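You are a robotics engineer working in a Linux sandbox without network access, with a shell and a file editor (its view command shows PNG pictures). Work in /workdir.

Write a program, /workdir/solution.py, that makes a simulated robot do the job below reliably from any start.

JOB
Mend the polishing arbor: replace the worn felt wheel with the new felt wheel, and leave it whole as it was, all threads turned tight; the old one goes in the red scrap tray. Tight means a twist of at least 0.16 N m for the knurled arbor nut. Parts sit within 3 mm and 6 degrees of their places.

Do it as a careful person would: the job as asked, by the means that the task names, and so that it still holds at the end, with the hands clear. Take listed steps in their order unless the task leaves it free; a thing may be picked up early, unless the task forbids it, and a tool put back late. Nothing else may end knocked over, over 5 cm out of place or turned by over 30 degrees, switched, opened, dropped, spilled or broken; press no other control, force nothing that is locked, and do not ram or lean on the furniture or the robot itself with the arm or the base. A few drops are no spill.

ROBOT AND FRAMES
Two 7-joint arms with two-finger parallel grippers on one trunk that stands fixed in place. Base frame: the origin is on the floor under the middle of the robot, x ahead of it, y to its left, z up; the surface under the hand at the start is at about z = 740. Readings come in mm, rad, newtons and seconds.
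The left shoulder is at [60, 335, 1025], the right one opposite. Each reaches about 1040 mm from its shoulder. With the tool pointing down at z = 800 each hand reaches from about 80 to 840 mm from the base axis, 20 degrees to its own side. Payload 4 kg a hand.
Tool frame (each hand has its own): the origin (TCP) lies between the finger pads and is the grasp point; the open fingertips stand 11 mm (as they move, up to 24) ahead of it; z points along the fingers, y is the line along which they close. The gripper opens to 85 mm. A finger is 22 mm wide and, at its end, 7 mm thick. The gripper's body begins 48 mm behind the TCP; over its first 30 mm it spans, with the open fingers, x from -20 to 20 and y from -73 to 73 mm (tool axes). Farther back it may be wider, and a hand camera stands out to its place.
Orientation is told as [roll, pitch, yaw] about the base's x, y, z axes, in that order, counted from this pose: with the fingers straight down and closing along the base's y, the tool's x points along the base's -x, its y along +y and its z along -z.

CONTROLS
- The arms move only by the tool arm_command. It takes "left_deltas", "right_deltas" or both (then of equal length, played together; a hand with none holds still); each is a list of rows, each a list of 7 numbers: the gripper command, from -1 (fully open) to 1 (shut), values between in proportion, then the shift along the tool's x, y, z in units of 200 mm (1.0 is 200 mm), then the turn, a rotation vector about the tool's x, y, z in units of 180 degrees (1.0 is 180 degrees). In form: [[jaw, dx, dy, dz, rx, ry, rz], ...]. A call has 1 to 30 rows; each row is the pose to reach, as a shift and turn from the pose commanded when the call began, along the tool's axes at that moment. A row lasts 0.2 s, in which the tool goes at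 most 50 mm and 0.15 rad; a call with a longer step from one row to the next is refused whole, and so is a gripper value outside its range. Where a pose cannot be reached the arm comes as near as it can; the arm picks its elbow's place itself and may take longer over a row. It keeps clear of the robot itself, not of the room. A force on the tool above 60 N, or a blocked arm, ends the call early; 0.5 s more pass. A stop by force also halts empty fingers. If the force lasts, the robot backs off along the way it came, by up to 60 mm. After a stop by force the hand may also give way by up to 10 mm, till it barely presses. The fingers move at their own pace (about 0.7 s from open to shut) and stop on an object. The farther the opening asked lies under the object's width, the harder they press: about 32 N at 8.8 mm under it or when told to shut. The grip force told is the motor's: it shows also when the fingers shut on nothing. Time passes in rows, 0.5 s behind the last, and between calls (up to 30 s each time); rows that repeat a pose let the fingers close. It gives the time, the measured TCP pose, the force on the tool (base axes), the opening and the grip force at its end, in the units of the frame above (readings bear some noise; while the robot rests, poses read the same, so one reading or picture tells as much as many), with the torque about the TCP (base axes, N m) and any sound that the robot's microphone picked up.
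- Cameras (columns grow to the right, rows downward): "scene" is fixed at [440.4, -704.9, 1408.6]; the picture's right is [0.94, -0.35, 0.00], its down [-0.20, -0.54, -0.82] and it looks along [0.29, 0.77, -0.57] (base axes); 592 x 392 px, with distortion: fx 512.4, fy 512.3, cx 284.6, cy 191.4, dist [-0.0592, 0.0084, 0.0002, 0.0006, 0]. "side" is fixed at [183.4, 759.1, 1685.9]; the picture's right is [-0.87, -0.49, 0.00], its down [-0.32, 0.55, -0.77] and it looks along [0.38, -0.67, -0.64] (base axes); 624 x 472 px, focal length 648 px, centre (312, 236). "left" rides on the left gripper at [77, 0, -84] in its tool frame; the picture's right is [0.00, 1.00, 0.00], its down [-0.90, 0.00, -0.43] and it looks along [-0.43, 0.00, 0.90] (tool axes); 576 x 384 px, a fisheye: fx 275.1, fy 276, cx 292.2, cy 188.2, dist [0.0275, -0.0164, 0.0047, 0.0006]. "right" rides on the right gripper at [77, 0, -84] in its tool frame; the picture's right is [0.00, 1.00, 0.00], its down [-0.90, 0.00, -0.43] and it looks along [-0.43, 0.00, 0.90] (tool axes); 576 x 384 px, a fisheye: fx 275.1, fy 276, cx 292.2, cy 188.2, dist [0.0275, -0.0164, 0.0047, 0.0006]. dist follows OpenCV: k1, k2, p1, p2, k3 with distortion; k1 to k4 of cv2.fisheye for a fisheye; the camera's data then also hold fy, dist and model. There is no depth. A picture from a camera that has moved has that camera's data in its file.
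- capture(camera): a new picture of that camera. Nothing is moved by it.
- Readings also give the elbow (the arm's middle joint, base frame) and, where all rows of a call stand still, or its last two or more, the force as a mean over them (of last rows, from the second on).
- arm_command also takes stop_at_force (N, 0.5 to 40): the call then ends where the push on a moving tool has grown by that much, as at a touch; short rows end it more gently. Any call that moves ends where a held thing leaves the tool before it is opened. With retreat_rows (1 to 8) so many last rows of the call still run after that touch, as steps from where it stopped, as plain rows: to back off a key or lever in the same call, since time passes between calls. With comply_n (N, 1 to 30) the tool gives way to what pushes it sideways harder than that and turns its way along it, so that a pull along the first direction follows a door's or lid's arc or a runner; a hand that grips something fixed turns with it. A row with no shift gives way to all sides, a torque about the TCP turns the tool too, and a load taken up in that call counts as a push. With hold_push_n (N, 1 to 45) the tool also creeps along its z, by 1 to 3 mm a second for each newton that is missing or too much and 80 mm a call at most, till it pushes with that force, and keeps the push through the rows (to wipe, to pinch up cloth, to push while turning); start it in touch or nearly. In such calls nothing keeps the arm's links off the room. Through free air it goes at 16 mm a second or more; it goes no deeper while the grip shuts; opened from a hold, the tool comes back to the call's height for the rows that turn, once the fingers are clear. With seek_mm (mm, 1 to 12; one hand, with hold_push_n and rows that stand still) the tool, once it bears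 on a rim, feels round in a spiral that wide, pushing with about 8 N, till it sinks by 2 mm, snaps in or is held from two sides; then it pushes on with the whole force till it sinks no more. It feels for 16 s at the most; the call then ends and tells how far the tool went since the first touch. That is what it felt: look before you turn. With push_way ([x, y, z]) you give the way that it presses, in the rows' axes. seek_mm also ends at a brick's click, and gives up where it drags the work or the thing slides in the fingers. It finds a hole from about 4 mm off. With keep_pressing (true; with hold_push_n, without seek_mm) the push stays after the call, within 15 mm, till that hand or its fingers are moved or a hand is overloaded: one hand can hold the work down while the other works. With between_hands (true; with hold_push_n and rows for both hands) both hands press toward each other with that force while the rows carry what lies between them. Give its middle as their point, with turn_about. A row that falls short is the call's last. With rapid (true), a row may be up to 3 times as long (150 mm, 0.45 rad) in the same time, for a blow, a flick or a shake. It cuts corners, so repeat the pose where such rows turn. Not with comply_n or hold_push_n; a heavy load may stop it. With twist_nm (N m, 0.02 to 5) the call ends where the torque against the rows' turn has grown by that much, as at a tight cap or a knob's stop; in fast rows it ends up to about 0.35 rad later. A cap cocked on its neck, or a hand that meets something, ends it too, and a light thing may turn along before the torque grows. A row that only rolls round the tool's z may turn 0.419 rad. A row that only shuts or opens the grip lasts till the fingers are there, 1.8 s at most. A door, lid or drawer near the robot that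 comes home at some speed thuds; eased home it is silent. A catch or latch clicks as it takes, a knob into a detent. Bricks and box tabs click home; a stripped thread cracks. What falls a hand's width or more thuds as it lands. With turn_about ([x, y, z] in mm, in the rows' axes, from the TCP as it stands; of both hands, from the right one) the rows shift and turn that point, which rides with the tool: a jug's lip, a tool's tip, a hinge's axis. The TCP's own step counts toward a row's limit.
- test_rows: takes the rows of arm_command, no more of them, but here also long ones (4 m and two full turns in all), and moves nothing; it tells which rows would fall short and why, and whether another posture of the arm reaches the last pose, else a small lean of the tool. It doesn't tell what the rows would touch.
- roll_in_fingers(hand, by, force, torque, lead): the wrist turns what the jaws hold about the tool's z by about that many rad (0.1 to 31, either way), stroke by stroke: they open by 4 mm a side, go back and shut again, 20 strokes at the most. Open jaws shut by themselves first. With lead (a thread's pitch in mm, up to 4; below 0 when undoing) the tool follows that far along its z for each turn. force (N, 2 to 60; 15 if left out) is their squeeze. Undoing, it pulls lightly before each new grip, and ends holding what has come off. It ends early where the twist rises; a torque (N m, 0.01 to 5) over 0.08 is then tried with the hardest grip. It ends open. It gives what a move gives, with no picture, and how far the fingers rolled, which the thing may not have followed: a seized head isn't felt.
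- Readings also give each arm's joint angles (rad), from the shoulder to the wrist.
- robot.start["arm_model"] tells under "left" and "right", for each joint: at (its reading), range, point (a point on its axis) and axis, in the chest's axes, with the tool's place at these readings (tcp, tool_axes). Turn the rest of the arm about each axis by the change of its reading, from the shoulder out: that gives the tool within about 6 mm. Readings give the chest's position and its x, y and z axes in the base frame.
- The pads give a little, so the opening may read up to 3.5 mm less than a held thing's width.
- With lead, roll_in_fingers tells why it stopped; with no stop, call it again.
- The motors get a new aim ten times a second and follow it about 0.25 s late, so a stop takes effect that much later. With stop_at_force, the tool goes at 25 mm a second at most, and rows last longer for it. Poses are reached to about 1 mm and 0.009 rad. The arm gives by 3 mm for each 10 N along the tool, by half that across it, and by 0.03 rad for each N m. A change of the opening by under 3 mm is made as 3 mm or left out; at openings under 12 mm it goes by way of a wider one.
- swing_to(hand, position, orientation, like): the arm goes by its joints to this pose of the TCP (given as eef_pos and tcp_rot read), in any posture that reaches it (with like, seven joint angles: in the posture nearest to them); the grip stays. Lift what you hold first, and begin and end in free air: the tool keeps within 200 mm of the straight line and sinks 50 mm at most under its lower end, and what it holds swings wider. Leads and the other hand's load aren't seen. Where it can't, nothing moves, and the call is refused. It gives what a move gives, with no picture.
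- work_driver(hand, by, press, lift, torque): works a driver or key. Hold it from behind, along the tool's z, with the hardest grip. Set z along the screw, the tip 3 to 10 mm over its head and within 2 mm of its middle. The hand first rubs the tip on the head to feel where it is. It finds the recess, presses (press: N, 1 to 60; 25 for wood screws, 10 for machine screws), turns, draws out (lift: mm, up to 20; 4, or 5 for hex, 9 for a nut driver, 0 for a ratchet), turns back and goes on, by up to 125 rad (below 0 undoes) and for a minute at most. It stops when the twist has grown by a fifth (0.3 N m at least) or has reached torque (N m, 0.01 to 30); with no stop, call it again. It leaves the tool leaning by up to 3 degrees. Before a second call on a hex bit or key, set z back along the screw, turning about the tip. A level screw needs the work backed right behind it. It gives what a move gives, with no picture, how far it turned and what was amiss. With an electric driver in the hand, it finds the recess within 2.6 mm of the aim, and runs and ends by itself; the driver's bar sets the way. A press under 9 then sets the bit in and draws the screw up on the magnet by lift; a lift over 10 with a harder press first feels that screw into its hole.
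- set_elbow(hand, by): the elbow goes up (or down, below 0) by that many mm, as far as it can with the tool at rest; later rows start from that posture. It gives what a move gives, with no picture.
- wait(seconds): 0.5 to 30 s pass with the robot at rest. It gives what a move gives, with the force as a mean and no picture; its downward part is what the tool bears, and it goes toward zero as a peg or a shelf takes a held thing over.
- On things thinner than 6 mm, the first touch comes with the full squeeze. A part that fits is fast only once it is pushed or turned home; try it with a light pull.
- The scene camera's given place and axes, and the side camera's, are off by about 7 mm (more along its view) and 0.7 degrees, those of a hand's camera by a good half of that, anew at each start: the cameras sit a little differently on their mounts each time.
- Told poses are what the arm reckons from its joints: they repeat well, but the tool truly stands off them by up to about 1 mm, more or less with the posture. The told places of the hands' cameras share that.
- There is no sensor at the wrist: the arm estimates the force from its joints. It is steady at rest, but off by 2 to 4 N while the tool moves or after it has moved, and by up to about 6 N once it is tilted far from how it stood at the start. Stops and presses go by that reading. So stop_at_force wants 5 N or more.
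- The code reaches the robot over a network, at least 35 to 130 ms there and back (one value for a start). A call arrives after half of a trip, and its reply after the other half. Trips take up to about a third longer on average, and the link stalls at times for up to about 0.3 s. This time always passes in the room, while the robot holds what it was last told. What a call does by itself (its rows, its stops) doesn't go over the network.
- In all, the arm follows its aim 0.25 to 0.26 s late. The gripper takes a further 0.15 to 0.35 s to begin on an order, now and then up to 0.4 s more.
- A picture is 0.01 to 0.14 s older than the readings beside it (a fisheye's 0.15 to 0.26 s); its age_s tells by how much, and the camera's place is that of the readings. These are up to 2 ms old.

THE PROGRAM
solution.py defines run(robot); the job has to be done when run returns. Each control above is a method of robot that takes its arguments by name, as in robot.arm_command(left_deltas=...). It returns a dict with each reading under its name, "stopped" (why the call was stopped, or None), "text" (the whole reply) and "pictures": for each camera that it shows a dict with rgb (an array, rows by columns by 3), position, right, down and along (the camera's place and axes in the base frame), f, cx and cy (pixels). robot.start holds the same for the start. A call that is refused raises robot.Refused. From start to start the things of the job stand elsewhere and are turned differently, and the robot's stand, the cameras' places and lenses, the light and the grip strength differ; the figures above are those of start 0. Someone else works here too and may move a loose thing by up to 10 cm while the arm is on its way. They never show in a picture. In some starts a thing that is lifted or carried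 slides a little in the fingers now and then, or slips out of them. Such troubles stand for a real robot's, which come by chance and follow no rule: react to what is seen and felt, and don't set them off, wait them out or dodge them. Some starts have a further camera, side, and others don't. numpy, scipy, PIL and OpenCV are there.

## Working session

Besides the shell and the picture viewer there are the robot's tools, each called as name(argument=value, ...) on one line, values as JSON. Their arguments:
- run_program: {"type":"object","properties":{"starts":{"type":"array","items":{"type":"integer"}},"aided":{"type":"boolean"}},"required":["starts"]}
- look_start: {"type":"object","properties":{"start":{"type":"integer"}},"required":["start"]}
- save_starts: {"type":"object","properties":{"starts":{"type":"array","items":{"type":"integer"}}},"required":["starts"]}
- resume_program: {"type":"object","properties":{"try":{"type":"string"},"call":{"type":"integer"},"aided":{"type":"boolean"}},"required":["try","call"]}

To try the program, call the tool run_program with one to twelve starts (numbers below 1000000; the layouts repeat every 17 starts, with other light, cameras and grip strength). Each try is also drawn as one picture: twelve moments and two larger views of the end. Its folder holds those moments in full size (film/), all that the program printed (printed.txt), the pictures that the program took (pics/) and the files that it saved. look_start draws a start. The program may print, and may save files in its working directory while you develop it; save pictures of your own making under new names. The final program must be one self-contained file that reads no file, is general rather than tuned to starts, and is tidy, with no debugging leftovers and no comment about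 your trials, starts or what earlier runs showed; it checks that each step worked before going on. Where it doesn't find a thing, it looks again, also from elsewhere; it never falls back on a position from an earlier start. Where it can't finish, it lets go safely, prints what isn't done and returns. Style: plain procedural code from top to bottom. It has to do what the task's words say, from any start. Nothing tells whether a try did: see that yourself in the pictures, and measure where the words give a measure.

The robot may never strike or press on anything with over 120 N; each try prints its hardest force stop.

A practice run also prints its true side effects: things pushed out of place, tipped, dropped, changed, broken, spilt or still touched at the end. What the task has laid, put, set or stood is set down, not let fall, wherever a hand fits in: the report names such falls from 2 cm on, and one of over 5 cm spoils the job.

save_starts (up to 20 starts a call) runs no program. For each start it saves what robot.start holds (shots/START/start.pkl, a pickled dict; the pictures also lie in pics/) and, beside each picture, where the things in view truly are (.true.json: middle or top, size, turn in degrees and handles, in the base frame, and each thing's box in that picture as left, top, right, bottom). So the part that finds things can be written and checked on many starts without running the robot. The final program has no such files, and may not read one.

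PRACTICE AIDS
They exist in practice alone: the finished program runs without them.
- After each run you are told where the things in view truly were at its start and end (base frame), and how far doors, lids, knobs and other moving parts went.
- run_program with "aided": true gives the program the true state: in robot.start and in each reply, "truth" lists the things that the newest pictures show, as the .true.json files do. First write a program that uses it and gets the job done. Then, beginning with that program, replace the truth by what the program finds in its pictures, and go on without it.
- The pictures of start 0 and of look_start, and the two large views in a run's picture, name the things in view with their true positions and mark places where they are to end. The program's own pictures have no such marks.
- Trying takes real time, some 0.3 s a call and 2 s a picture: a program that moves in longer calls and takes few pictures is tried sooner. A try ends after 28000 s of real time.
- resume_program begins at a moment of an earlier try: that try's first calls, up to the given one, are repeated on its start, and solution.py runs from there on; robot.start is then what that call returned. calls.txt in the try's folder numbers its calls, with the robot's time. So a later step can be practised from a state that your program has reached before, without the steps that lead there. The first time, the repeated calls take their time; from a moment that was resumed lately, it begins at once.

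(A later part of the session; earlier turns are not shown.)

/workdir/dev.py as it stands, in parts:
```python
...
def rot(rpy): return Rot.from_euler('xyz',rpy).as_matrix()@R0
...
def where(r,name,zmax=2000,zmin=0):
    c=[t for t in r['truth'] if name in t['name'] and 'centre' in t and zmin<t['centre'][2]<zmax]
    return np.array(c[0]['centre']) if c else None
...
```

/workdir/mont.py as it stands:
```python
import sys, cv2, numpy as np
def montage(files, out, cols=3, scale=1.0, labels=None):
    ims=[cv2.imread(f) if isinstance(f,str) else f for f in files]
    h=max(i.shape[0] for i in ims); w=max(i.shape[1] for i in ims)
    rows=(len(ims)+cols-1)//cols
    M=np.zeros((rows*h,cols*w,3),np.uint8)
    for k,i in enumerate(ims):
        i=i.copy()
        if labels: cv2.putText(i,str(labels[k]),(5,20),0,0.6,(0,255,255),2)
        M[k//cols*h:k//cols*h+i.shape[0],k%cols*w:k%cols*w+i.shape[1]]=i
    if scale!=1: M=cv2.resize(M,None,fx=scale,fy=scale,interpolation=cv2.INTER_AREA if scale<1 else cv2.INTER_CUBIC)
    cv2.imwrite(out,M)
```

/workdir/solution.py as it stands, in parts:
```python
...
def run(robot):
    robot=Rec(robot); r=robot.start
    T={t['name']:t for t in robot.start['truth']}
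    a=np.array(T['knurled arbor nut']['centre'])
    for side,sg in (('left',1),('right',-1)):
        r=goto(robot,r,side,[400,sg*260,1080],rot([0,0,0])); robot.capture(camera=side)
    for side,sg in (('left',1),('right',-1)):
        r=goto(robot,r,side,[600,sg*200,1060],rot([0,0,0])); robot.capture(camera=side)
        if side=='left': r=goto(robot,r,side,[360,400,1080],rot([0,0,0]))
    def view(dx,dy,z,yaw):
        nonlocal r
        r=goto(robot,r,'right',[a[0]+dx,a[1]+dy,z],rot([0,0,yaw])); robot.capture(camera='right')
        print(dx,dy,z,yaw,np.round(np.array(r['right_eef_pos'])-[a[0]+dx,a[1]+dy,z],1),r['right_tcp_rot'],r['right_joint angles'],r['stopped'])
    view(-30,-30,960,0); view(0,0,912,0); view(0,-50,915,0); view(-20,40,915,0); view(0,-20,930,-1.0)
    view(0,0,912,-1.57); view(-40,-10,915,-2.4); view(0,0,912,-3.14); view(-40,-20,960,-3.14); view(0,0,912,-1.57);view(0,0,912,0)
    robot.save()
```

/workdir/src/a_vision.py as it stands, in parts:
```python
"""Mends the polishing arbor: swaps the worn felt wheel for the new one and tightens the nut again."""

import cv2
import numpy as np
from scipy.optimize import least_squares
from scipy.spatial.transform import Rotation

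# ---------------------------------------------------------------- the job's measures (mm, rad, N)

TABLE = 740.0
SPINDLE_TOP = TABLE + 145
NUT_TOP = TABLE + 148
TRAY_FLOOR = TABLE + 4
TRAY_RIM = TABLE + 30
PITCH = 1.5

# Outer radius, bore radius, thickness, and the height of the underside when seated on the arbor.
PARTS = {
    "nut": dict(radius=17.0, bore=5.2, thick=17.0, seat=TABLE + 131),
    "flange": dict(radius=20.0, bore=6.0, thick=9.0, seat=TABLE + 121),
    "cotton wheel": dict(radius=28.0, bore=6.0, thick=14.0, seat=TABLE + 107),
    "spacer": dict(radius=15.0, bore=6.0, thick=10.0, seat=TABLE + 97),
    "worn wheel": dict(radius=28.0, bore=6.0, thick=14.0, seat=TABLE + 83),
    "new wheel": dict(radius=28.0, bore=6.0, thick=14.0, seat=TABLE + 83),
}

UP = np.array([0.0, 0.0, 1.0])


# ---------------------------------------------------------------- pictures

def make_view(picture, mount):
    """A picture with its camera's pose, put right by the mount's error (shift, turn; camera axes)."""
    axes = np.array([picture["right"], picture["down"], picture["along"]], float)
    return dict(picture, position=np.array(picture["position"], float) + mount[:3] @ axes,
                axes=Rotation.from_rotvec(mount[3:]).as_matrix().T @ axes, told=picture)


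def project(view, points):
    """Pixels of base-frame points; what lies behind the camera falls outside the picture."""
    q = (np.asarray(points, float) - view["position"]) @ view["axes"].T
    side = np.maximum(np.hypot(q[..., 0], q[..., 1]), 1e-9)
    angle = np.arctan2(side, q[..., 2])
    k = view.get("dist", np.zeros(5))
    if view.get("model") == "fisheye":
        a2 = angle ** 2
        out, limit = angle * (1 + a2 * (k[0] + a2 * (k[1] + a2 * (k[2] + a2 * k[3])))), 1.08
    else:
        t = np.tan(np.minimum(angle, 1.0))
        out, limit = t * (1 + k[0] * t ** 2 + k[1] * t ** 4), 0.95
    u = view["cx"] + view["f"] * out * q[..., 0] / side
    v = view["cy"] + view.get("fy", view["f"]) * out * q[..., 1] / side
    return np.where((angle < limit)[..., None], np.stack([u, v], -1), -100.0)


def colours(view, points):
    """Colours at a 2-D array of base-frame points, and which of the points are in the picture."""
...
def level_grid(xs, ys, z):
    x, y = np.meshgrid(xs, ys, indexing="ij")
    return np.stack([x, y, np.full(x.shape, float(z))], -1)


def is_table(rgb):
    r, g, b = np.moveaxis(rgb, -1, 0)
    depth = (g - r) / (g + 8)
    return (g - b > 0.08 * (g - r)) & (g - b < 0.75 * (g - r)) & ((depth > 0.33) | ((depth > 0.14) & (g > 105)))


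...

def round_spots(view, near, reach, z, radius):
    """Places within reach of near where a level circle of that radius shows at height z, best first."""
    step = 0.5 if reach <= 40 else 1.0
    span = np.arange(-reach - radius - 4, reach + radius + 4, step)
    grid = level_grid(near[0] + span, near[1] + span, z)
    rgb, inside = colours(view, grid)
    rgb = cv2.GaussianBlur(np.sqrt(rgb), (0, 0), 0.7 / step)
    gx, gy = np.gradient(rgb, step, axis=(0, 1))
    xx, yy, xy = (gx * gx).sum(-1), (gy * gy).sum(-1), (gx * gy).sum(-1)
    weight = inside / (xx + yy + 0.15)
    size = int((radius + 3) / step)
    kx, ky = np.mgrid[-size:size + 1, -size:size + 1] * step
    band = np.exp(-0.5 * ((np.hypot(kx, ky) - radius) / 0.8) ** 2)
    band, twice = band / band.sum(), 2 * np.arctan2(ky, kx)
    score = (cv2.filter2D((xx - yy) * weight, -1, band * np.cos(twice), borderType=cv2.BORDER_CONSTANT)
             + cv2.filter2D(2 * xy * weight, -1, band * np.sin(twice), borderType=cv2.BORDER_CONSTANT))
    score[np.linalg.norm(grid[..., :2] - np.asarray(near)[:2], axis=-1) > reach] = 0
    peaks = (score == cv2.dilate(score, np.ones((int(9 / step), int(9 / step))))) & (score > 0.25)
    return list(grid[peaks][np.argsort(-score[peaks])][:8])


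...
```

View /workdir/v/a.png

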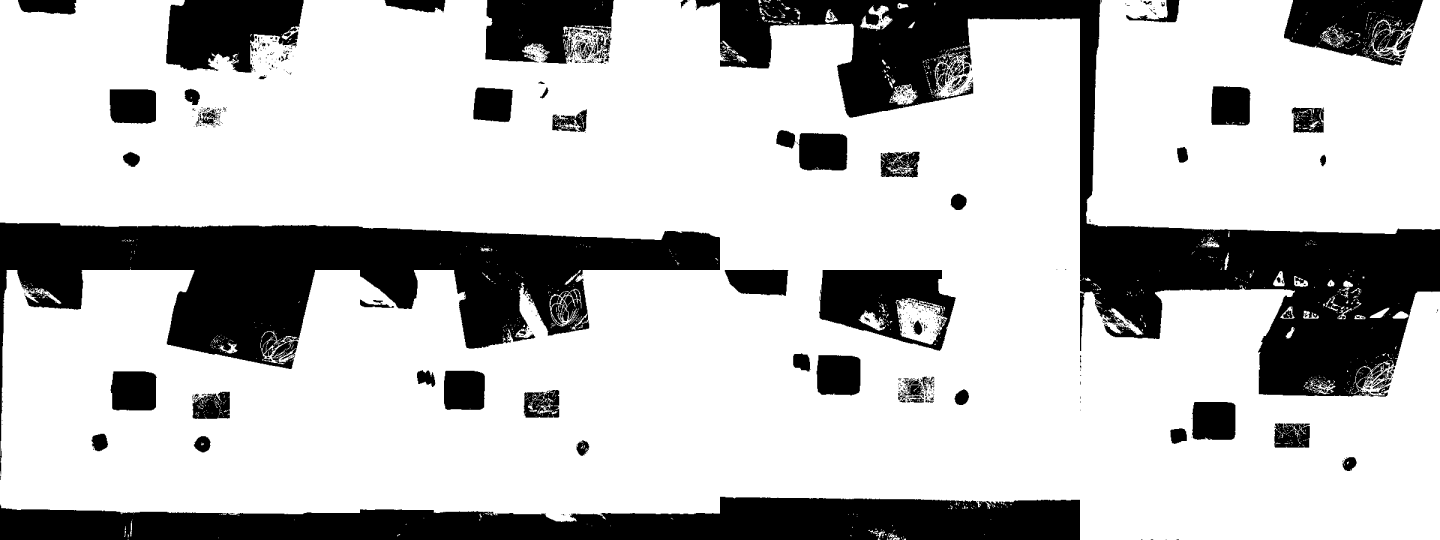

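```bash
cd /workdir; cat > t4.py <<'E'
import pickle, glob, sys
exec(open('src/a_vision.py').read())
from dev import rot
from mont import montage
np.set_printoptions(precision=2,suppress=True,linewidth=200)
Z=np.zeros(6)
ims=[]
for s in (20,25,33):
    L=pickle.load(open(f'runs/007_start{s}/log.pkl','rb'))
    a=np.array([t for t in L[0][2]['truth'] if 'nut' in t['name']][0]['centre']); a[2]=888
    P=[(list(r['pictures'].values())[0],L[i-1][2]) for i,(n,k,r) in enumerate(L) if n=='capture']
    for i in (4,5,6,9,10,11,12):
        p,r=P[i]; v=make_view(p,Z)
        u=project(v,a).astype(int)
        ims.append(cv2.resize(p['rgb'][u[1]-55:u[1]+55,u[0]-55:u[0]+55,::-1],None,fx=2,fy=2,interpolation=cv2.INTER_CUBIC))
    for p,r in P[4:]:
        Rt=rot(r['right_tcp_rot']); A=np.array([p['right'],p['down'],p['along']])
        N=np.array([[0,1,0],[-.903,0,-.4297],[-.4297,0,.903]])
        Rc=A.T@N
        print(s,p['position']-r['right_eef_pos']-Rc@[77,0,-84.5], 1000*Rotation.from_matrix(Rc@Rt.T).as_rotvec(), 1000*np.array(r['right_tcp_rot'][:2])) if s!=25 else 0
montage(ims,'v/a.png',7)
E
python3 t4.py
```

```text
20 [1.26 0.51 0.85] [ 0.17  0.58 -0.82] [-1.  0.]
20 [1.4  0.56 1.11] [ 1.28 -0.01 -1.44] [-2.  0.]
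20 [1.45 0.3  1.32] [-0.25  0.14 -1.68] [ 7. -3.]
20 [1.58 0.4  1.07] [ 1.05  0.22 -0.85] [-2.  0.]
20 [ 1.43 -0.1   1.12] [ 0.15  0.53 -0.14] [-4. -2.]
20 [1.24 0.04 1.06] [-0.21  1.58 -1.51] [-3.  2.]
20 [1.08 0.07 1.27] [ 0.22  2.44 -1.35] [2. 2.]
20 [1.16 0.18 1.35] [ 1.37  1.37 -0.02] [2. 2.]
20 [0.98 0.68 0.89] [-0.52  0.55 -0.11] [-4. -2.]
20 [0.88 0.2  1.1 ] [ 0.    0.14 -1.6 ] [-5.  0.]
20 [1.61 0.29 1.28] [ 0.33  0.08 -1.42] [ 2. -5.]
33 [ 0.36 -1.05  1.04] [0.56 0.13 5.45] [-2. -2.]
33 [ 0.97 -0.81  0.86] [-1.28 -0.3   0.78] [4. 2.]
33 [ 1.14 -0.78  0.86] [-1.18 -0.17  1.01] [4. 2.]
33 [ 0.92 -1.01  0.71] [-1.15 -0.18 -0.59] [-5.  0.]
33 [ 0.76 -1.26  0.95] [-1.39  1.06 -0.28] [2. 0.]
33 [ 0.82 -1.2   1.15] [-0.86  0.8   0.02] [ 0. -5.]
33 [ 0.44 -1.26  0.96] [-0.7   0.7   0.58] [0. 4.]
33 [ 0.39 -0.97  1.08] [0.04 1.66 0.14] [-2. -2.]
33 [ 0.25 -0.87  1.04] [-0.48  1.79  0.99] [-2.  0.]
33 [ 0.81 -1.24  1.38] [-0.56  0.77 -0.62] [-2. -7.]
33 [ 0.97 -0.99  1.05] [-0.64 -0.22 -0.76] [ 5. -3.]
```

View /workdir/v/a.png

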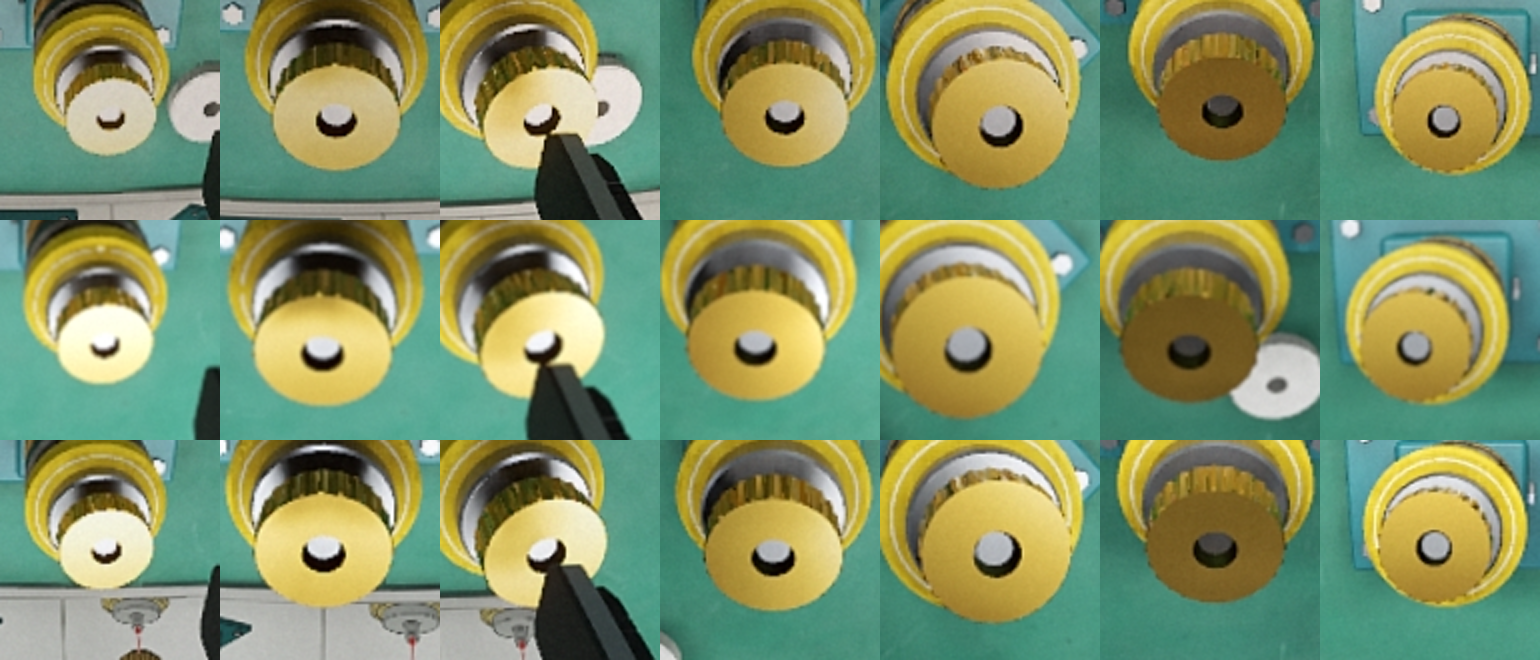

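```bash
cd /workdir; python3 - <<'E'
s=open('src/a_vision.py').read()
i=s.index('def round_spots')
s=s[:i]+'''def ring_spots(view, near, reach, z, radii):
    """Places within reach of near where level circles of these radii show round one middle at height z, best first."""
    step = 0.5 if reach <= 40 else 1.0
    span = np.arange(-reach - max(radii) - 4, reach + max(radii) + 4, step)
    grid = level_grid(near[0] + span, near[1] + span, z)
    rgb, inside = colours(view, grid)
    rgb = cv2.GaussianBlur(np.sqrt(rgb), (0, 0), 0.7 / step)
    gx, gy = np.gradient(rgb, step, axis=(0, 1))
    xx, yy, xy = (gx * gx).sum(-1), (gy * gy).sum(-1), (gx * gy).sum(-1)
    weight = inside / (xx + yy + 0.15)
    size = int((max(radii) + 3) / step)
    kx, ky = np.mgrid[-size:size + 1, -size:size + 1] * step
    bands = [np.exp(-0.5 * ((np.hypot(kx, ky) - radius) / 0.8) ** 2) for radius in radii]
    band, twice = np.mean([b / b.sum() for b in bands], axis=0), 2 * np.arctan2(ky, kx)
    score = (cv2.filter2D((xx - yy) * weight, -1, band * np.cos(twice), borderType=cv2.BORDER_CONSTANT)
             + cv2.filter2D(2 * xy * weight, -1, band * np.sin(twice), borderType=cv2.BORDER_CONSTANT))
    score[np.linalg.norm(grid[..., :2] - np.asarray(near)[:2], axis=-1) > reach] = 0
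    peaks = (score == cv2.dilate(score, np.ones((int(9 / step), int(9 / step))))) & (score > 0.25)
    return list(grid[peaks][np.argsort(-score[peaks])][:8])


def fit_rings(view, centre, radii):
    """Fits level circles round one middle to the colour edges near them.

    Gives the middle, the radii and the share of each circle that shows."""
    count = 72
    turn = np.tile(np.linspace(0, 2 * np.pi, count, endpoint=False), len(radii))
    spokes = np.stack([np.cos(turn), np.sin(turn), 0 * turn], -1)
    design = np.column_stack([spokes[:, :2], np.repeat(np.eye(len(radii)), count, axis=0)])
    centre, radii = np.array(centre, float), np.array(radii, float)
    pixel = np.linalg.norm(centre - view["position"]) / view["f"]
    for width in (1.2, 0.8, 0.6, 0.6):
        offsets = np.linspace(-1, 1, 33) * (width + 1.8 * pixel)
        rgb, inside = colours(view, centre + spokes[:, None] * (np.repeat(radii, count)[:, None] + offsets)[..., None])
        rgb = cv2.GaussianBlur(rgb, (7, 1), 1.5, sigmaY=0.01)
        slope = np.linalg.norm(np.gradient(rgb, offsets, axis=1), axis=-1) * pixel
        best = np.argmax(slope * np.exp(-0.5 * (offsets / (width + pixel)) ** 2), axis=1)
        around = np.abs(offsets - offsets[best][:, None]) < 1.2 * pixel
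        peak = (slope * around).max(1)
        weights = around * np.maximum(slope - 0.6 * peak[:, None], 1e-6)
        edge = (weights * offsets).sum(1) / weights.sum(1)
        trust = np.clip(inside.all(1) * (peak - 4) / 12, 1e-3, 1)
        change = np.zeros(design.shape[1])
        for scale in (3, 2, 1, 0.6, 0.5, 0.5):
            w = np.sqrt(trust) / (1 + ((edge - design @ change) / (scale * pixel)) ** 2)
            change = np.linalg.lstsq(design * w[:, None], edge * w, rcond=None)[0]
        centre[:2] += change[:2]
        radii += change[2:]
    shown = (np.abs(edge - design @ change) < 0.8 * pixel + 0.1) & (trust > 0.2)
    return centre, radii, shown.reshape(len(radii), count).mean(1)
'''
open('src/a_vision.py','w').write(s)
E
cat > t3.py <<'E'
import pickle, glob, sys
exec(open('src/a_vision.py').read())
from dev import rot
np.set_printoptions(precision=2,suppress=True,linewidth=200)
Z=np.zeros(6)
N=np.array([[0,1,0],[-.903,0,-.4297],[-.4297,0,.903]])
for s in (17,20,22,25,26,30,32,33):
  L=pickle.load(open(f'runs/007_start{s}/log.pkl','rb'))
  a=np.array([t for t in L[0][2]['truth'] if 'nut' in t['name']][0]['centre']); a[2]=888
  P=[(list(r['pictures'].values())[0],L[i-1][2]) for i,(n,k,r) in enumerate(L) if n=='capture']
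  for mode in (0,1,2):
    obs=[]
    for p,r in P[4:]:
        Rt=rot(r['right_tcp_rot'])
        if mode==1:
            A=N@Rt.T; p=dict(p,position=r['right_eef_pos']+Rt@[77,0,-84.5],right=A[0],down=A[1],along=A[2])
        if mode==2:
            Rc=np.array([p['right'],p['down'],p['along']]).T@N; p=dict(p,position=r['right_eef_pos']+Rc@[77,0,-84.5])
        v=make_view(p,Z)
        c=ring_spots(v,a,25,888,(17,5.2))[0]
        c,R,seen=fit_rings(v,c,(17,5.2))
        obs.append((p,project(v,c),R,seen))
    def res(x):
        out=[project(make_view(o[0],x[:6]),[x[6],x[7],888])-o[1] for o in obs]
        return np.r_[np.concatenate(out)/0.5,x[:3]/4,x[3:6]/0.007]
    x=least_squares(res,np.r_[Z,a[:2]],x_scale=[1,1,1,.003,.003,.003,1,1],loss='soft_l1').x
    RR=[fit_rings(make_view(o[0],x[:6]),[x[6],x[7],888],(17,5.2)) for o in obs]
    print(s,mode,'mount',x[:3],np.degrees(x[3:6]),'axis err',x[6:]-a[:2],'rms px',np.std(res(x)[:-6]*.5).round(2),'R',np.median([q[1] for q in RR],0),'seen',np.min([q[2] for q in RR],0))
E
python3 t3.py
```

```text
17 0 mount [3.11 1.59 3.19] [-0.07  0.21  0.14] axis err [-2.03  1.56] rms px 0.42 R [16.58  5.18] seen [0.75 0.86]
17 1 mount [2.99 2.06 2.26] [-0.14  0.25  0.08] axis err [-0.68  1.28] rms px 0.35 R [16.56  5.18] seen [0.75 0.88]
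17 2 mount [2.95 2.06 2.25] [-0.14  0.27  0.1 ] axis err [-0.69  1.23] rms px 0.33 R [16.57  5.18] seen [0.75 0.88]
20 0 mount [-2.22 -2.43 -8.89] [ 0.06  0.13 -0.1 ] axis err [ 1.07 -0.93] rms px 0.3 R [16.5   5.25] seen [0.65 0.76]
20 1 mount [-2.21 -1.04 -9.86] [ 0.3   0.12 -0.14] axis err [-0.13 -1.3 ] rms px 0.31 R [16.47  5.24] seen [0.67 0.76]
20 2 mount [-2.19 -1.11 -9.95] [ 0.28  0.11 -0.18] axis err [-0.14 -1.29] rms px 0.3 R [16.49  5.25] seen [0.67 0.76]
22 0 mount [ 2.86 -2.88  5.88] [ 0.06 -0.05 -0.34] axis err [-0.08 -1.36] rms px 0.28 R [16.54  5.23] seen [0.65 0.72]
22 1 mount [ 2.53 -2.22  5.  ] [ 0.05  0.03 -0.17] axis err [0.02 0.06] rms px 0.25 R [16.54  5.21] seen [0.57 0.72]
22 2 mount [ 2.47 -2.11  4.99] [ 0.1   0.05 -0.23] axis err [0.04 0.03] rms px 0.25 R [16.53  5.22] seen [0.53 0.72]
25 0 mount [ 3.93 -4.74  1.71] [0.01 0.04 0.24] axis err [-0.27  1.38] rms px 0.55 R [16.46  5.09] seen [0.67 0.74]
25 1 mount [ 3.66 -3.55  1.55] [0.21 0.1  0.2 ] axis err [-0.44  0.22] rms px 0.45 R [16.38  5.04] seen [0.68 0.75]
25 2 mount [ 3.65 -3.54  1.51] [0.22 0.1  0.18] axis err [-0.34  0.21] rms px 0.46 R [16.39  5.04] seen [0.72 0.74]
26 0 mount [4.16 0.68 5.52] [-0.32 -0.07  0.23] axis err [-0.89 -1.39] rms px 0.28 R [16.51  5.25] seen [0.67 0.86]
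26 1 mount [3.89 1.68 4.85] [-0.22 -0.02  0.02] axis err [ 0.2  -0.98] rms px 0.22 R [16.46  5.24] seen [0.75 0.86]
26 2 mount [3.86 1.75 4.79] [-0.19 -0.03 -0.03] axis err [ 0.19 -1.  ] rms px 0.23 R [16.47  5.25] seen [0.72 0.86]
30 0 mount [ 0.41 -0.5  -1.15] [ 0.1   0.09 -0.39] axis err [1.58 0.12] rms px 0.33 R [16.58  5.13] seen [0.61 0.76]
30 1 mount [ 0.59 -0.   -2.12] [ 0.03 -0.05 -0.4 ] axis err [ 0.43 -0.02] rms px 0.37 R [16.6   5.14] seen [0.62 0.78]
30 2 mount [ 0.48  0.01 -2.18] [ 0.05 -0.01 -0.47] axis err [ 0.44 -0.01] rms px 0.37 R [16.61  5.15] seen [0.64 0.79]
32 0 mount [1.31 1.44 1.25] [ 0.08  0.43 -0.18] axis err [ 1.29 -0.93] rms px 0.62 R [16.53  5.24] seen [0.69 0.71]
32 1 mount [0.58 2.59 0.52] [ 0.25  0.65 -0.09] axis err [-0.08 -1.05] rms px 0.37 R [16.5   5.23] seen [0.69 0.71]
32 2 mount [0.6  2.58 0.5 ] [ 0.25  0.64 -0.14] axis err [-0.04 -1.03] rms px 0.39 R [16.51  5.23] seen [0.69 0.71]
33 0 mount [ 0.02 -1.09  1.69] [-0.5   0.19 -0.18] axis err [ 0.62 -1.39] rms px 0.17 R [16.52  5.29] seen [0.72 0.88]
33 1 mount [-0.01  0.25  0.85] [-0.24  0.22 -0.28] axis err [ 0.03 -0.37] rms px 0.2 R [16.49  5.28] seen [0.72 0.88]
33 2 mount [0.2  0.21 0.87] [-0.25  0.14 -0.22] axis err [ 0.  -0.4] rms px 0.17 R [16.5   5.27] seen [0.72 0.88]
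```

```bash
cd /workdir; python3 - <<'E'
s=open('src/a_vision.py').read()
tail=s[s.index('def ring_spots'):]
proj=s[s.index('def project'):s.index('def is_table')]
head='''"""Mends the polishing arbor: swaps the worn felt wheel for the new one and tightens the nut again."""

import cv2
import numpy as np
from scipy.optimize import least_squares
from scipy.spatial.transform import Rotation

# ---------------------------------------------------------------- measures (mm, rad, N, N m)

TABLE = 740.0
SPINDLE_TOP = TABLE + 145
TRAY_FLOOR = TABLE + 4
TRAY_RIM = TABLE + 30
TRAVEL = TABLE + 185            # with the TCP this high, what it holds passes over the arbor
OVERVIEW = TABLE + 320          # with the TCP this high, the hand passes over the leaflet
PITCH = 1.5
THREAD_LENGTH = 9.0

# Width, thickness, the radii of the top face's rim and bore, and the height of the underside on the arbor.
PARTS = {
    "nut": dict(width=34, thick=17, rings=(16.5, 5.25), seat=TABLE + 131),
    "flange": dict(width=40, thick=9, rings=(20.0, 6.0), seat=TABLE + 121.5),
    "cotton wheel": dict(width=56, thick=14, rings=(28.0, 6.0), seat=TABLE + 107),
    "spacer": dict(width=30, thick=10, rings=(15.0, 6.0), seat=TABLE + 97),
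    "worn wheel": dict(width=56, thick=14, rings=(28.0, 6.0), seat=TABLE + 83),
    "new wheel": dict(width=56, thick=14, rings=(28.0, 6.0), seat=TABLE + 83),
}
# Radius and top of what stays on the arbor: spindle, lower spacer, sisal wheel, bearing block, base plate.
ARBOR_SHAPE = ((6, SPINDLE_TOP), (15, TABLE + 83), (28, TABLE + 73), (38, TABLE + 42), (62, TABLE + 12))

SIDE = {"left": 1, "right": -1}
SHOULDER = {hand: np.array([60.0, 335.0 * side, 1025.0]) for hand, side in SIDE.items()}
ARM_REACH = 731.0               # shoulder to wrist
HAND_LENGTH = 310.0             # wrist to TCP
FULL_OPENING = 85.0
TIP_GAP = 2.0                   # the fingertips stay this far above a part's underside
CAMERA_PLACE = np.array([77.0, 0.0, -84.5])
CAMERA_AXES = np.array([[0, 1, 0], [-0.903, 0, -0.4297], [-0.4297, 0, 0.903]])

CELL = 2.0                      # the map of the bench
MAP_X = np.arange(150, 1100, CELL)
MAP_Y = np.arange(-650, 650, CELL)
UP = np.array([0.0, 0.0, 1.0])


class Stuck(Exception):
    """The job cannot go on."""


# ---------------------------------------------------------------- pictures

def make_view(picture, position, mount):
    """A picture with its camera's pose, put right by the mount's error (shift and turn in the camera's axes)."""
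    axes = np.array([picture["right"], picture["down"], picture["along"]], float)
    return dict(picture, told=np.array(position, float), position=position + mount[:3] @ axes,
                axes=Rotation.from_rotvec(mount[3:]).as_matrix().T @ axes)


'''
mid='''def along_sight(view, points, z):
    """Where the lines of sight to the points cross the height z."""
    rays = np.asarray(points, float) - view["position"]
    return view["position"] + rays * ((z - view["position"][2]) / rays[..., 2:])


def mat_colour(view):
    """The colour that the bench's green mat has in this picture."""
    rgb = view["rgb"][::4, ::4].reshape(-1, 3).astype(float)
    green = (rgb[:, 1] > 1.3 * rgb[:, 0]) & (rgb[:, 1] > 1.08 * rgb[:, 2]) & (rgb[:, 1] > 70)
    return np.median(rgb[green], axis=0) if green.sum() > 50 else np.array([70.0, 155.0, 125.0])


def is_mat(rgb, mat):
    r, g, b = np.moveaxis(rgb, -1, 0)
    hue = (g - b) / np.maximum(g - r, 1) - (mat[1] - mat[2]) / (mat[1] - mat[0])
    depth = (g - r) / (g + 8)
    return (hue > -0.14) & (hue < 0.4) & (((depth > 0.33) & (g > 0.33 * mat[1])) | ((depth > 0.12) & (g > 0.7 * mat[1])))


def is_yellow(rgb):
    r, g, b = np.moveaxis(rgb, -1, 0)
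    return (r > 60) & (g > 0.72 * r) & (g < 1.1 * r) & (b < 0.65 * g)


def is_red(rgb):
    r, g, b = np.moveaxis(rgb, -1, 0)
    return (r > 60) & (g < 0.6 * r) & (b < 0.6 * r) & (b > 0.7 * g - 6)


'''
open('src/a_vision.py','w').write(head+proj+mid+tail+'''

def ring_colours(view, centre, inner, outer):
    """Colours on a level ring round the centre."""
    turn = np.linspace(0, 2 * np.pi, 48, endpoint=False)
    spokes = np.stack([np.cos(turn), np.sin(turn), 0 * turn], -1)
    rgb, inside = colours(view, centre + spokes[:, None] * np.linspace(inner, outer, 5)[:, None])
    return rgb[inside] if inside.any() else np.zeros((1, 3))


def has_colour_of(view, centre, name):
    rim, bore = PARTS[name]["rings"]
    face = np.median(ring_colours(view, centre, bore + 2, rim - 2), axis=0)
    r, g, b = face
    grey = np.ptp(face) < 0.25 * face.max()
    light = g > min(1.2 * mat_colour(view)[1], 215)
    return {"nut": r > 1.15 * b or min(r, g) > 225, "flange": np.ptp(face) < 0.4 * face.max(),
            "cotton wheel": is_yellow(face), "spacer": b > 1.25 * g and b > 1.25 * r,
            "worn wheel": grey and not light, "new wheel": grey and light}[name]


def spot_part(view, name, near, reach, z):
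    """The middle of the part's top face, if that lies level at height z within reach of near."""
    rings = PARTS[name]["rings"]
    for guess in ring_spots(view, near, reach, z, rings):
        centre, radii, shown = fit_rings(view, guess, rings)
        if (abs(radii[0] / rings[0] - 1) < 0.07 and abs(radii[1] - rings[1]) < 1.3 and shown.min() > 0.5
                and has_colour_of(view, centre, name)):
            return centre
    return None
''')
E
cat > src/b_motion.py <<'E'


# ---------------------------------------------------------------- moving a hand
# A hand's angles are [roll, lean, yaw], as tcp_rot reads, with the yaw counted on past half a turn.

def tool_axes(angles):
    return Rotation.from_euler("xyz", angles).as_matrix() @ np.diag([-1.0, 1.0, -1.0])


def pose(job, hand):
    """The hand's measured position and angles."""
    reading = job["reading"]
    angles = np.array(reading[hand + "_tcp_rot"], float)
    by_wrist = SIDE[hand] * (2.5 - reading[hand + "_joint angles"][6])
    angles[2] += 2 * np.pi * np.round((by_wrist - angles[2]) / (2 * np.pi))
    return np.array(reading[hand + "_eef_pos"], float), angles


def tip_ahead(opening):
    """How far the fingertips stand ahead of the TCP; they swing on links 57 mm long."""
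    return 57.15 * np.sqrt(1 - (opening / 114.3 - 0.094) ** 2) - 32.9


def stretch(hand, position, angles):
    """The distance from the shoulder to the wrist in this pose."""
    return np.linalg.norm(position - HAND_LENGTH * tool_axes(angles)[:, 2] - SHOULDER[hand], axis=-1)


def within_reach(hand, position, angles):
    """The position, drawn level toward the shoulder as far as the arm needs."""
    position = np.array(position, float)
    inward = (SHOULDER[hand] - position) * [1, 1, 0]
    for share in np.arange(0, 1, 0.002):
        if stretch(hand, position + share * inward, angles) <= ARM_REACH:
            break
    return position + share * inward


def call(job, control, **arguments):
    """Runs a control and keeps its readings. Gives the reason if it stopped early."""
    job["reading"] = getattr(job["robot"], control)(**arguments)
    return job["reading"]["stopped"]


def play(job, hand, rows, **options):
    jaw = 1 - 2 * job["opening"][hand] / FULL_OPENING
    return call(job, "arm_command", **{hand + "_deltas": [[jaw, *map(float, row)] for row in rows]}, **options)


def move(job, hand, position, angles, pace=35, rest=2, **options):
    """Goes in a straight line, pace mm a row, and stands still for a moment. Gives the reason if it stopped early."""
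    while True:
        here, now = pose(job, hand)
        count = int(max(1, np.ceil(np.linalg.norm(position - here) / pace), np.ceil(np.abs(angles - now).sum() / 0.14)))
        axes = tool_axes(now)
        rows = []
        for share in np.arange(1, min(count, 20) + 1) / count:
            turn = Rotation.from_matrix(axes.T @ tool_axes(now + share * (angles - now))).as_rotvec()
            rows.append([*(share * (position - here) @ axes / 200), *(turn / np.pi)])
        stopped = play(job, hand, rows + rows[-1:] * rest * (count <= 20), **options)
        if stopped or count <= 20:
            return stopped
        if np.linalg.norm(pose(job, hand)[0] - here) < 1 and np.abs(pose(job, hand)[1] - now).sum() < 0.05:
            return "the arm does not follow"


def settle(job, hand, position, angles, tolerance=0.35):
    """Works off what is left between the measured pose and the wanted one."""
    for _ in range(5):
        here, now = pose(job, hand)
        if np.linalg.norm(position - here) < tolerance and np.abs(angles - now).max() < 0.008:
            return
        move(job, hand, position, angles)


def travel(job, hand, position, angles):
    """Goes up, across above the arbor, and down. It ends early if what it carries gets away."""
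    if job["active"] != hand:
        stand_back(job, job["active"])
        job["active"] = hand
    here, now = pose(job, hand)
    position = within_reach(hand, position, angles)
    height = max(TRAVEL, position[2], min(here[2], OVERVIEW))
    legs = [(position, angles)]
    if np.linalg.norm((position - here)[:2]) > 12 or np.abs(angles - now).max() > 0.1:
        legs = [(within_reach(hand, [*here[:2], height], now), now),
                (within_reach(hand, [*position[:2], height], angles), angles)] + legs
        legs = [leg for leg, gap in zip(legs, (height - here[2], height - position[2], np.inf)) if gap > 3]
    for leg in legs:
        if move(job, hand, *leg, rest=2 * (leg is legs[-1])):
            call(job, "wait", seconds=0.5)
            return False
    if np.linalg.norm(pose(job, hand)[0] - position) > 8:
        raise Stuck("the %s arm cannot get to where it is needed" % hand)
    return True


def stand_back(job, hand):
    """Takes the hand up and out to its own side."""
    here, now = pose(job, hand)
    if here[2] < TRAVEL - 3:
        move(job, hand, within_reach(hand, [*here[:2], TRAVEL], now), now, rest=0)
    job["opening"][hand] = FULL_OPENING
    move(job, hand, np.array([380.0, 380.0 * SIDE[hand], OVERVIEW]), np.zeros(3), pace=45)


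def set_fingers(job, hand, opening):
    job["opening"][hand] = min(opening, FULL_OPENING)
    play(job, hand, [[0] * 6] * 3)


def holds(job, hand, name):
    """Whether the fingers press on something as wide as the part."""
    reading = job["reading"]
    return -4.5 < reading[hand + "_opening"] - PARTS[name]["width"] < 2 and reading[hand + "_grasp_force"] > 5


def look(job, hand):
    """A new picture from the hand's camera; it also brings the map up to date."""
    picture = job["robot"].capture(camera=hand)["pictures"][hand]
    here, _ = pose(job, hand)
    axes = np.array([picture["right"], picture["down"], picture["along"]]).T @ CAMERA_AXES
    view = make_view(picture, here + axes @ CAMERA_PLACE, job["mount"][hand])
    view.update(tcp=here, tool=axes)
    update_map(job, view)
    return view


def calibrate(job, hand, name, centre, lowest):
    """Finds how the camera sits on the hand, from pictures of a part at a known height. Gives the part's middle."""
    sightings = []
    set_fingers(job, hand, FULL_OPENING)
    for yaw, ahead, outward, above in ((0, -30, 30, 50), (0, -15, -20, 20), (0, 0, 0, 0), (1.0, 0, 20, 15),
                                       (1.6, 0, 0, 0), (2.4, -40, 10, 5), (3.1, 0, 0, 0), (3.1, -40, 20, 50),
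                                       (1.6, -30, 40, 10), (0, 0, 0, 0)):
        angles = np.array([0, 0, SIDE[hand] * yaw])
        place = [centre[0] + ahead, centre[1] + SIDE[hand] * outward, lowest + above]
        move(job, hand, within_reach(hand, place, angles), angles)
        view = look(job, hand)
        seen = spot_part(view, name, centre, 30, centre[2])
        if seen is not None:
            sightings.append((view, project(view, seen)))

    def misfit(x):
        pixels = [project(make_view(view, view["told"], x[:6]), [*x[6:], centre[2]]) - pixel for view, pixel in sightings]
        return np.concatenate([np.ravel(pixels) / 0.5, x[:3] / 4, x[3:6] / 0.007])

    if len(sightings) < 7:
        return None
    best = least_squares(misfit, [*np.zeros(6), *centre[:2]], x_scale=[1, 1, 1, 0.003, 0.003, 0.003, 1, 1], loss="soft_l1")
    if np.median(np.abs(best.fun[:-6])) > 1.5:
        return None
    job["mount"][hand] = best.x[:6]
    job["calibrated"].add(hand)
    return np.array([*best.x[6:], centre[2]])
E
cat > src/c_map.py <<'E'


# ---------------------------------------------------------------- the map of the bench

def disc(radius):
    size = 2 * int(radius / CELL) + 1
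    return cv2.getStructuringElement(cv2.MORPH_ELLIPSE, (size, size))


def cells_near(centre, radius):
    return np.hypot(MAP_X[:, None] - centre[0], MAP_Y[None, :] - centre[1]) <= radius


def at_cells(layer, points):
    i = np.clip(np.round((points[..., 0] - MAP_X[0]) / CELL).astype(int), 0, len(MAP_X) - 1)
    j = np.clip(np.round((points[..., 1] - MAP_Y[0]) / CELL).astype(int), 0, len(MAP_Y) - 1)
    return layer[..., i, j]


def update_map(job, view):
    """Frees the cells where the mat shows, and blocks those on which a thing is seen from well above."""
    grid = level_grid(MAP_X, MAP_Y, TABLE)
    rgb, inside = colours(view, grid)
    rgb = cv2.GaussianBlur(rgb, (0, 0), 0.8)
    mat = mat_colour(view)
    slant = np.linalg.norm((grid - view["position"])[..., :2], axis=-1) / (view["position"][2] - TABLE)
    bare = is_mat(rgb, mat)
    job["free"] |= cv2.morphologyEx((bare & inside & (slant < 1.4)).astype(np.uint8), cv2.MORPH_OPEN, disc(4)) > 0

    rays = (grid - view["position"]) @ view["tool"]
    past_hand = CAMERA_PLACE[0] + rays[..., 0] / rays[..., 2] * (25 - CAMERA_PLACE[2]) > 37
    thing = inside & ~bare & past_hand & (slant < 0.6) & (rgb.max(-1) > 0.45 * mat[1])
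    if job["arbor"] is not None:
        for z in np.arange(TABLE + 20, TABLE + 160, 15):
            thing &= np.linalg.norm(along_sight(view, grid, z)[..., :2] - job["arbor"], axis=-1) > 38
    job["free"] &= cv2.morphologyEx(thing.astype(np.uint8), cv2.MORPH_OPEN, disc(4)) == 0


def obstacle_heights(job):
    """How high things stand on each cell. Small ones count as high as the tray, large ones rise like the leaflet."""
    blocked = cv2.morphologyEx((~job["free"]).astype(np.uint8), cv2.MORPH_CLOSE, disc(6))
    large = cv2.morphologyEx(blocked, cv2.MORPH_OPEN, disc(75))
    large = (cv2.dilate(large, disc(35)) & blocked) > 0
    depth = np.zeros(large.shape)
    for i in range(1, len(MAP_X)):
        depth[i] = (depth[i - 1] + CELL) * large[i]
    heights = np.where(blocked > 0, TRAY_RIM + np.minimum(2.2 * depth, 250), 0.0)
    heights[cells_near(job["arbor"], 62)] = 0
    stack = [(PARTS[name]["width"] / 2, PARTS[name]["seat"] + PARTS[name]["thick"]) for name in job["mounted"]]
    for radius, top in (*ARBOR_SHAPE, *stack):
        cells = cells_near(job["arbor"], radius)
        heights[cells] = np.maximum(heights[cells], top)
    return heights


def room_maps(heights):
    """For each 10 mm of height above the table: how far each cell is from whatever reaches up there."""
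    return np.array([CELL * cv2.distanceTransform((heights < z - 4).astype(np.uint8), cv2.DIST_L2, 5)
                     for z in TABLE + np.arange(0, 300, 10)])


def hand_outline(opening):
    """Points on the undersides of the fingers, the gripper's body and its cameras (tool axes)."""
    half, tip = opening / 2, tip_ahead(opening)
    boxes = [(-11, 11, half, half + 9, tip + 4), (-12, 12, half, half + 16, tip - 20),
             (-14, 14, half - 5, half + 31, tip - 36), (-20, 20, 0, 73, -46), (-40, 40, 0, 30, -68),
             (-60, -40, 0, 18, -72), (40, 105, 0, 16, -78), (-47, 88, 0, 47, -122)]
    return np.array([(x, side * y, z) for x0, x1, y0, y1, z in boxes for side in (-1, 1)
                     for x in np.linspace(x0, x1, int((x1 - x0) / 8) + 2)
                     for y in np.linspace(y0, y1, int((y1 - y0) / 8) + 2)])


def clearance(rooms, outline, position, angles):
    points = position + outline @ tool_axes(angles).T
    layer = np.clip((points[:, 2] - TABLE) // 10, 0, len(rooms) - 1).astype(int)
    return at_cells(rooms, points)[layer, np.arange(len(points))].min()


def grip_place(name, underside, angles):
    """Where the TCP goes to take the part whose underside's middle is given."""
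    part = PARTS[name]
    touch = underside + UP * (TIP_GAP + 11 * abs(np.sin(angles[1])))
    forward = tool_axes(angles)[:, 2]
    return touch - forward * tip_ahead(part["width"]) - (forward * [1, 1, 0]) * part["thick"] / 3


def plan_grip(job, name, underside, upright=False):
    """The hand and angles with which to take a part from the table: clear of all, and as plain as may be."""
    heights = obstacle_heights(job)
    heights[cells_near(underside, PARTS[name]["width"] / 2 + 14) & (heights <= TRAY_RIM)] = 0
    rooms, outline = room_maps(heights), hand_outline(PARTS[name]["width"] + 18)
    options = []
    for hand, side in SIDE.items():
        for yaw in np.arange(0, 4.9, 0.15):
            for lean in (0, -0.15, 0.15, -0.25, 0.25, -0.35, 0.35, -0.45, 0.45):
                angles = np.array([0, lean, side * yaw])
                place = grip_place(name, underside, angles)
                if stretch(hand, np.array([*place[:2], TRAVEL]), angles) < ARM_REACH:
                    room = clearance(rooms, outline, place, angles)
                    cost = (3 * max(0, 16 - room) + 8 * max(0, 6 - room) + yaw + 20 * abs(lean) + 10 * (lean != 0)
                            + 12 * (hand != job["wanted"]))
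                    options.append((cost, room, hand, angles))
    if not options:
        raise Stuck("the %s lies out of reach" % name)
    return min(options, key=lambda option: option[0])[2:]


def plan_parking(job, hand, name, next_hand):
    """A bare place on the table that this hand can put the part on and next_hand can take it from."""
    here, angles = pose(job, hand)
    rooms, outline = room_maps(obstacle_heights(job)), hand_outline(PARTS[name]["width"] + 18)
    spots = level_grid(MAP_X[::8], MAP_Y[::8], TABLE).reshape(-1, 3)
    spots = spots[(at_cells(rooms[1], spots) > 68) & (spots[:, 0] > 330)
                  & (stretch(hand, spots + UP * (TRAVEL - TABLE), angles) < ARM_REACH - 25)
                  & (stretch(next_hand, spots + UP * (TRAVEL - TABLE), np.zeros(3)) < ARM_REACH - 25)]
    for spot in spots[np.argsort(np.linalg.norm(spots[:, :2] - here[:2], axis=1))]:
        if all(clearance(rooms, outline, grip_place(name, spot, a), a) > 25 for a in (angles, np.zeros(3))):
            return spot
    raise Stuck("there is no room to put the %s down" % name)


def find_tray(view):
    """The tray's middle and the yaw of its long sides, if the picture shows all of it."""
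    rgb, inside = colours(view, level_grid(MAP_X, MAP_Y, TRAY_RIM))
    red = cv2.morphologyEx((is_red(rgb) & inside).astype(np.uint8), cv2.MORPH_OPEN, disc(4))
    for outline in cv2.findContours(red, cv2.RETR_EXTERNAL, cv2.CHAIN_APPROX_SIMPLE)[0]:
        (j, i), sides, turn = cv2.minAreaRect(outline)
        short, long = np.sort(sides) * CELL
        if 112 < short < 140 and 142 < long < 170 and cv2.contourArea(outline) * CELL ** 2 > 0.7 * short * long:
            yaw = np.radians(90 - turn if sides[0] > sides[1] else -turn)
            return np.array([MAP_X[0] + i * CELL, MAP_Y[0] + j * CELL, TRAY_FLOOR]), yaw
    return None
E
cat > t5.py <<'E'
import pickle, glob, sys, time
for f in ('a_vision','b_motion','c_map'): exec(open(f'src/{f}.py').read())
from mont import montage
np.set_printoptions(precision=2,suppress=True,linewidth=200)
ims=[]
for s in (17,20,22,25,26,30,32,33):
    L=pickle.load(open(f'runs/007_start{s}/log.pkl','rb'))
    T={t['name']:t for t in L[0][2]['truth']}
    a=np.array(T['knurled arbor nut']['centre']); w=np.array(T['new felt wheel']['centre'])
    job=dict(free=np.zeros((len(MAP_X),len(MAP_Y)),bool),arbor=None,mounted=[],wanted='right')
    t0=time.time(); out=[]
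    for i,(n,k,r) in enumerate(L):
        if n!='capture': continue
        hand=k['camera']; p=r['pictures'][hand]; here=np.array(L[i-1][2][hand+'_eef_pos'])
        axes = np.array([p["right"], p["down"], p["along"]]).T @ CAMERA_AXES
        v=make_view(p,here+axes@CAMERA_PLACE,np.zeros(6)); v.update(tcp=here,tool=axes)
        update_map(job,v)
        if i>=9: job['arbor']=a[:2]
        if i<11:
            tr=find_tray(v); c=spot_part(v,'new wheel',v['position'],300,754)
            out.append((None if tr is None else (np.round(tr[0][:2]-T['red scrap tray']['top'][:2]),round(np.degrees(tr[1]))), None if c is None else np.round(c[:2]-w[:2])))
    print(s,round(time.time()-t0,1),str(out).replace('array','').replace('np.float64',''))
    t0=time.time(); print('   ',plan_grip(job,'new wheel',np.array([*w[:2],740])),round(time.time()-t0,1))
    H=obstacle_heights(job)
    ims.append(cv2.applyColorMap(np.clip((H-730)*1.5,0,255).astype(np.uint8)[::-1,::-1].copy(),cv2.COLORMAP_JET))
montage(ims,'v/a.png',4,scale=0.6)
E
python3 t5.py
```

```text
17 2.7 [(None, None), ((([-17., -12.]), -90), None), ((([ 3., -1.]), -90), None), ((([-12., -12.]), -90), None)]
    ('right', array([ 0.  , -0.25, -0.  ])) 0.2
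20 2.9 [((([-18.,  -4.]), -90), None), ((([ -8., -19.]), -90), None), ((([-9., -4.]), -90), None), ((([  0., -14.]), -90), None)]
    ('right', array([ 0.  ,  0.35, -2.85])) 0.2
22 2.8 [((([-11.,  -1.]), -90), None), (None, ([ 1., -2.])), ((([-4., -1.]), -90), None), (None, None)]
    ('right', array([ 0.,  0., -0.])) 0.2
25 2.7 [((([-4., -9.]), 89), None), ((([-5., -9.]), -90), ([ 4., -2.])), ((([-4., -7.]), 89), None), ((([-1., -8.]), -90), ([ 4., -3.]))]
    ('right', array([ 0.,  0., -0.])) 0.2
26 2.7 [((([-16.,  -1.]), -90), None), ((([-16., -12.]), -90), ([-7., -3.])), ((([-9., -1.]), -90), ([-5., -1.])), ((([ -8., -10.]), -90), ([-7., -3.]))]
    ('right', array([ 0.,  0., -0.])) 0.2
30 2.9 [((([-11.,  -6.]), 90), None), (None, ([ 2., -0.])), (None, None), (None, ([2., 1.]))]
    ('right', array([ 0.,  0., -0.])) 0.2
32 2.8 [((([-13.,  -2.]), -90), None), ((([-10., -20.]), -90), None), ((([-9., -1.]), 90), None), ((([ -4., -17.]), 90), ([-2., -6.]))]
    ('right', array([ 0.,  0., -0.])) 0.2
33 2.8 [((([-7.,  1.]), -90), None), ((([ -7., -15.]), 89), ([-3., -2.])), ((([-4.,  1.]), 90), None), ((([ -2., -11.]), 90), ([-3., -1.]))]
    ('right', array([ 0.,  0., -0.])) 0.2<string>:58: RuntimeWarning: overflow encountered in multiply
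```

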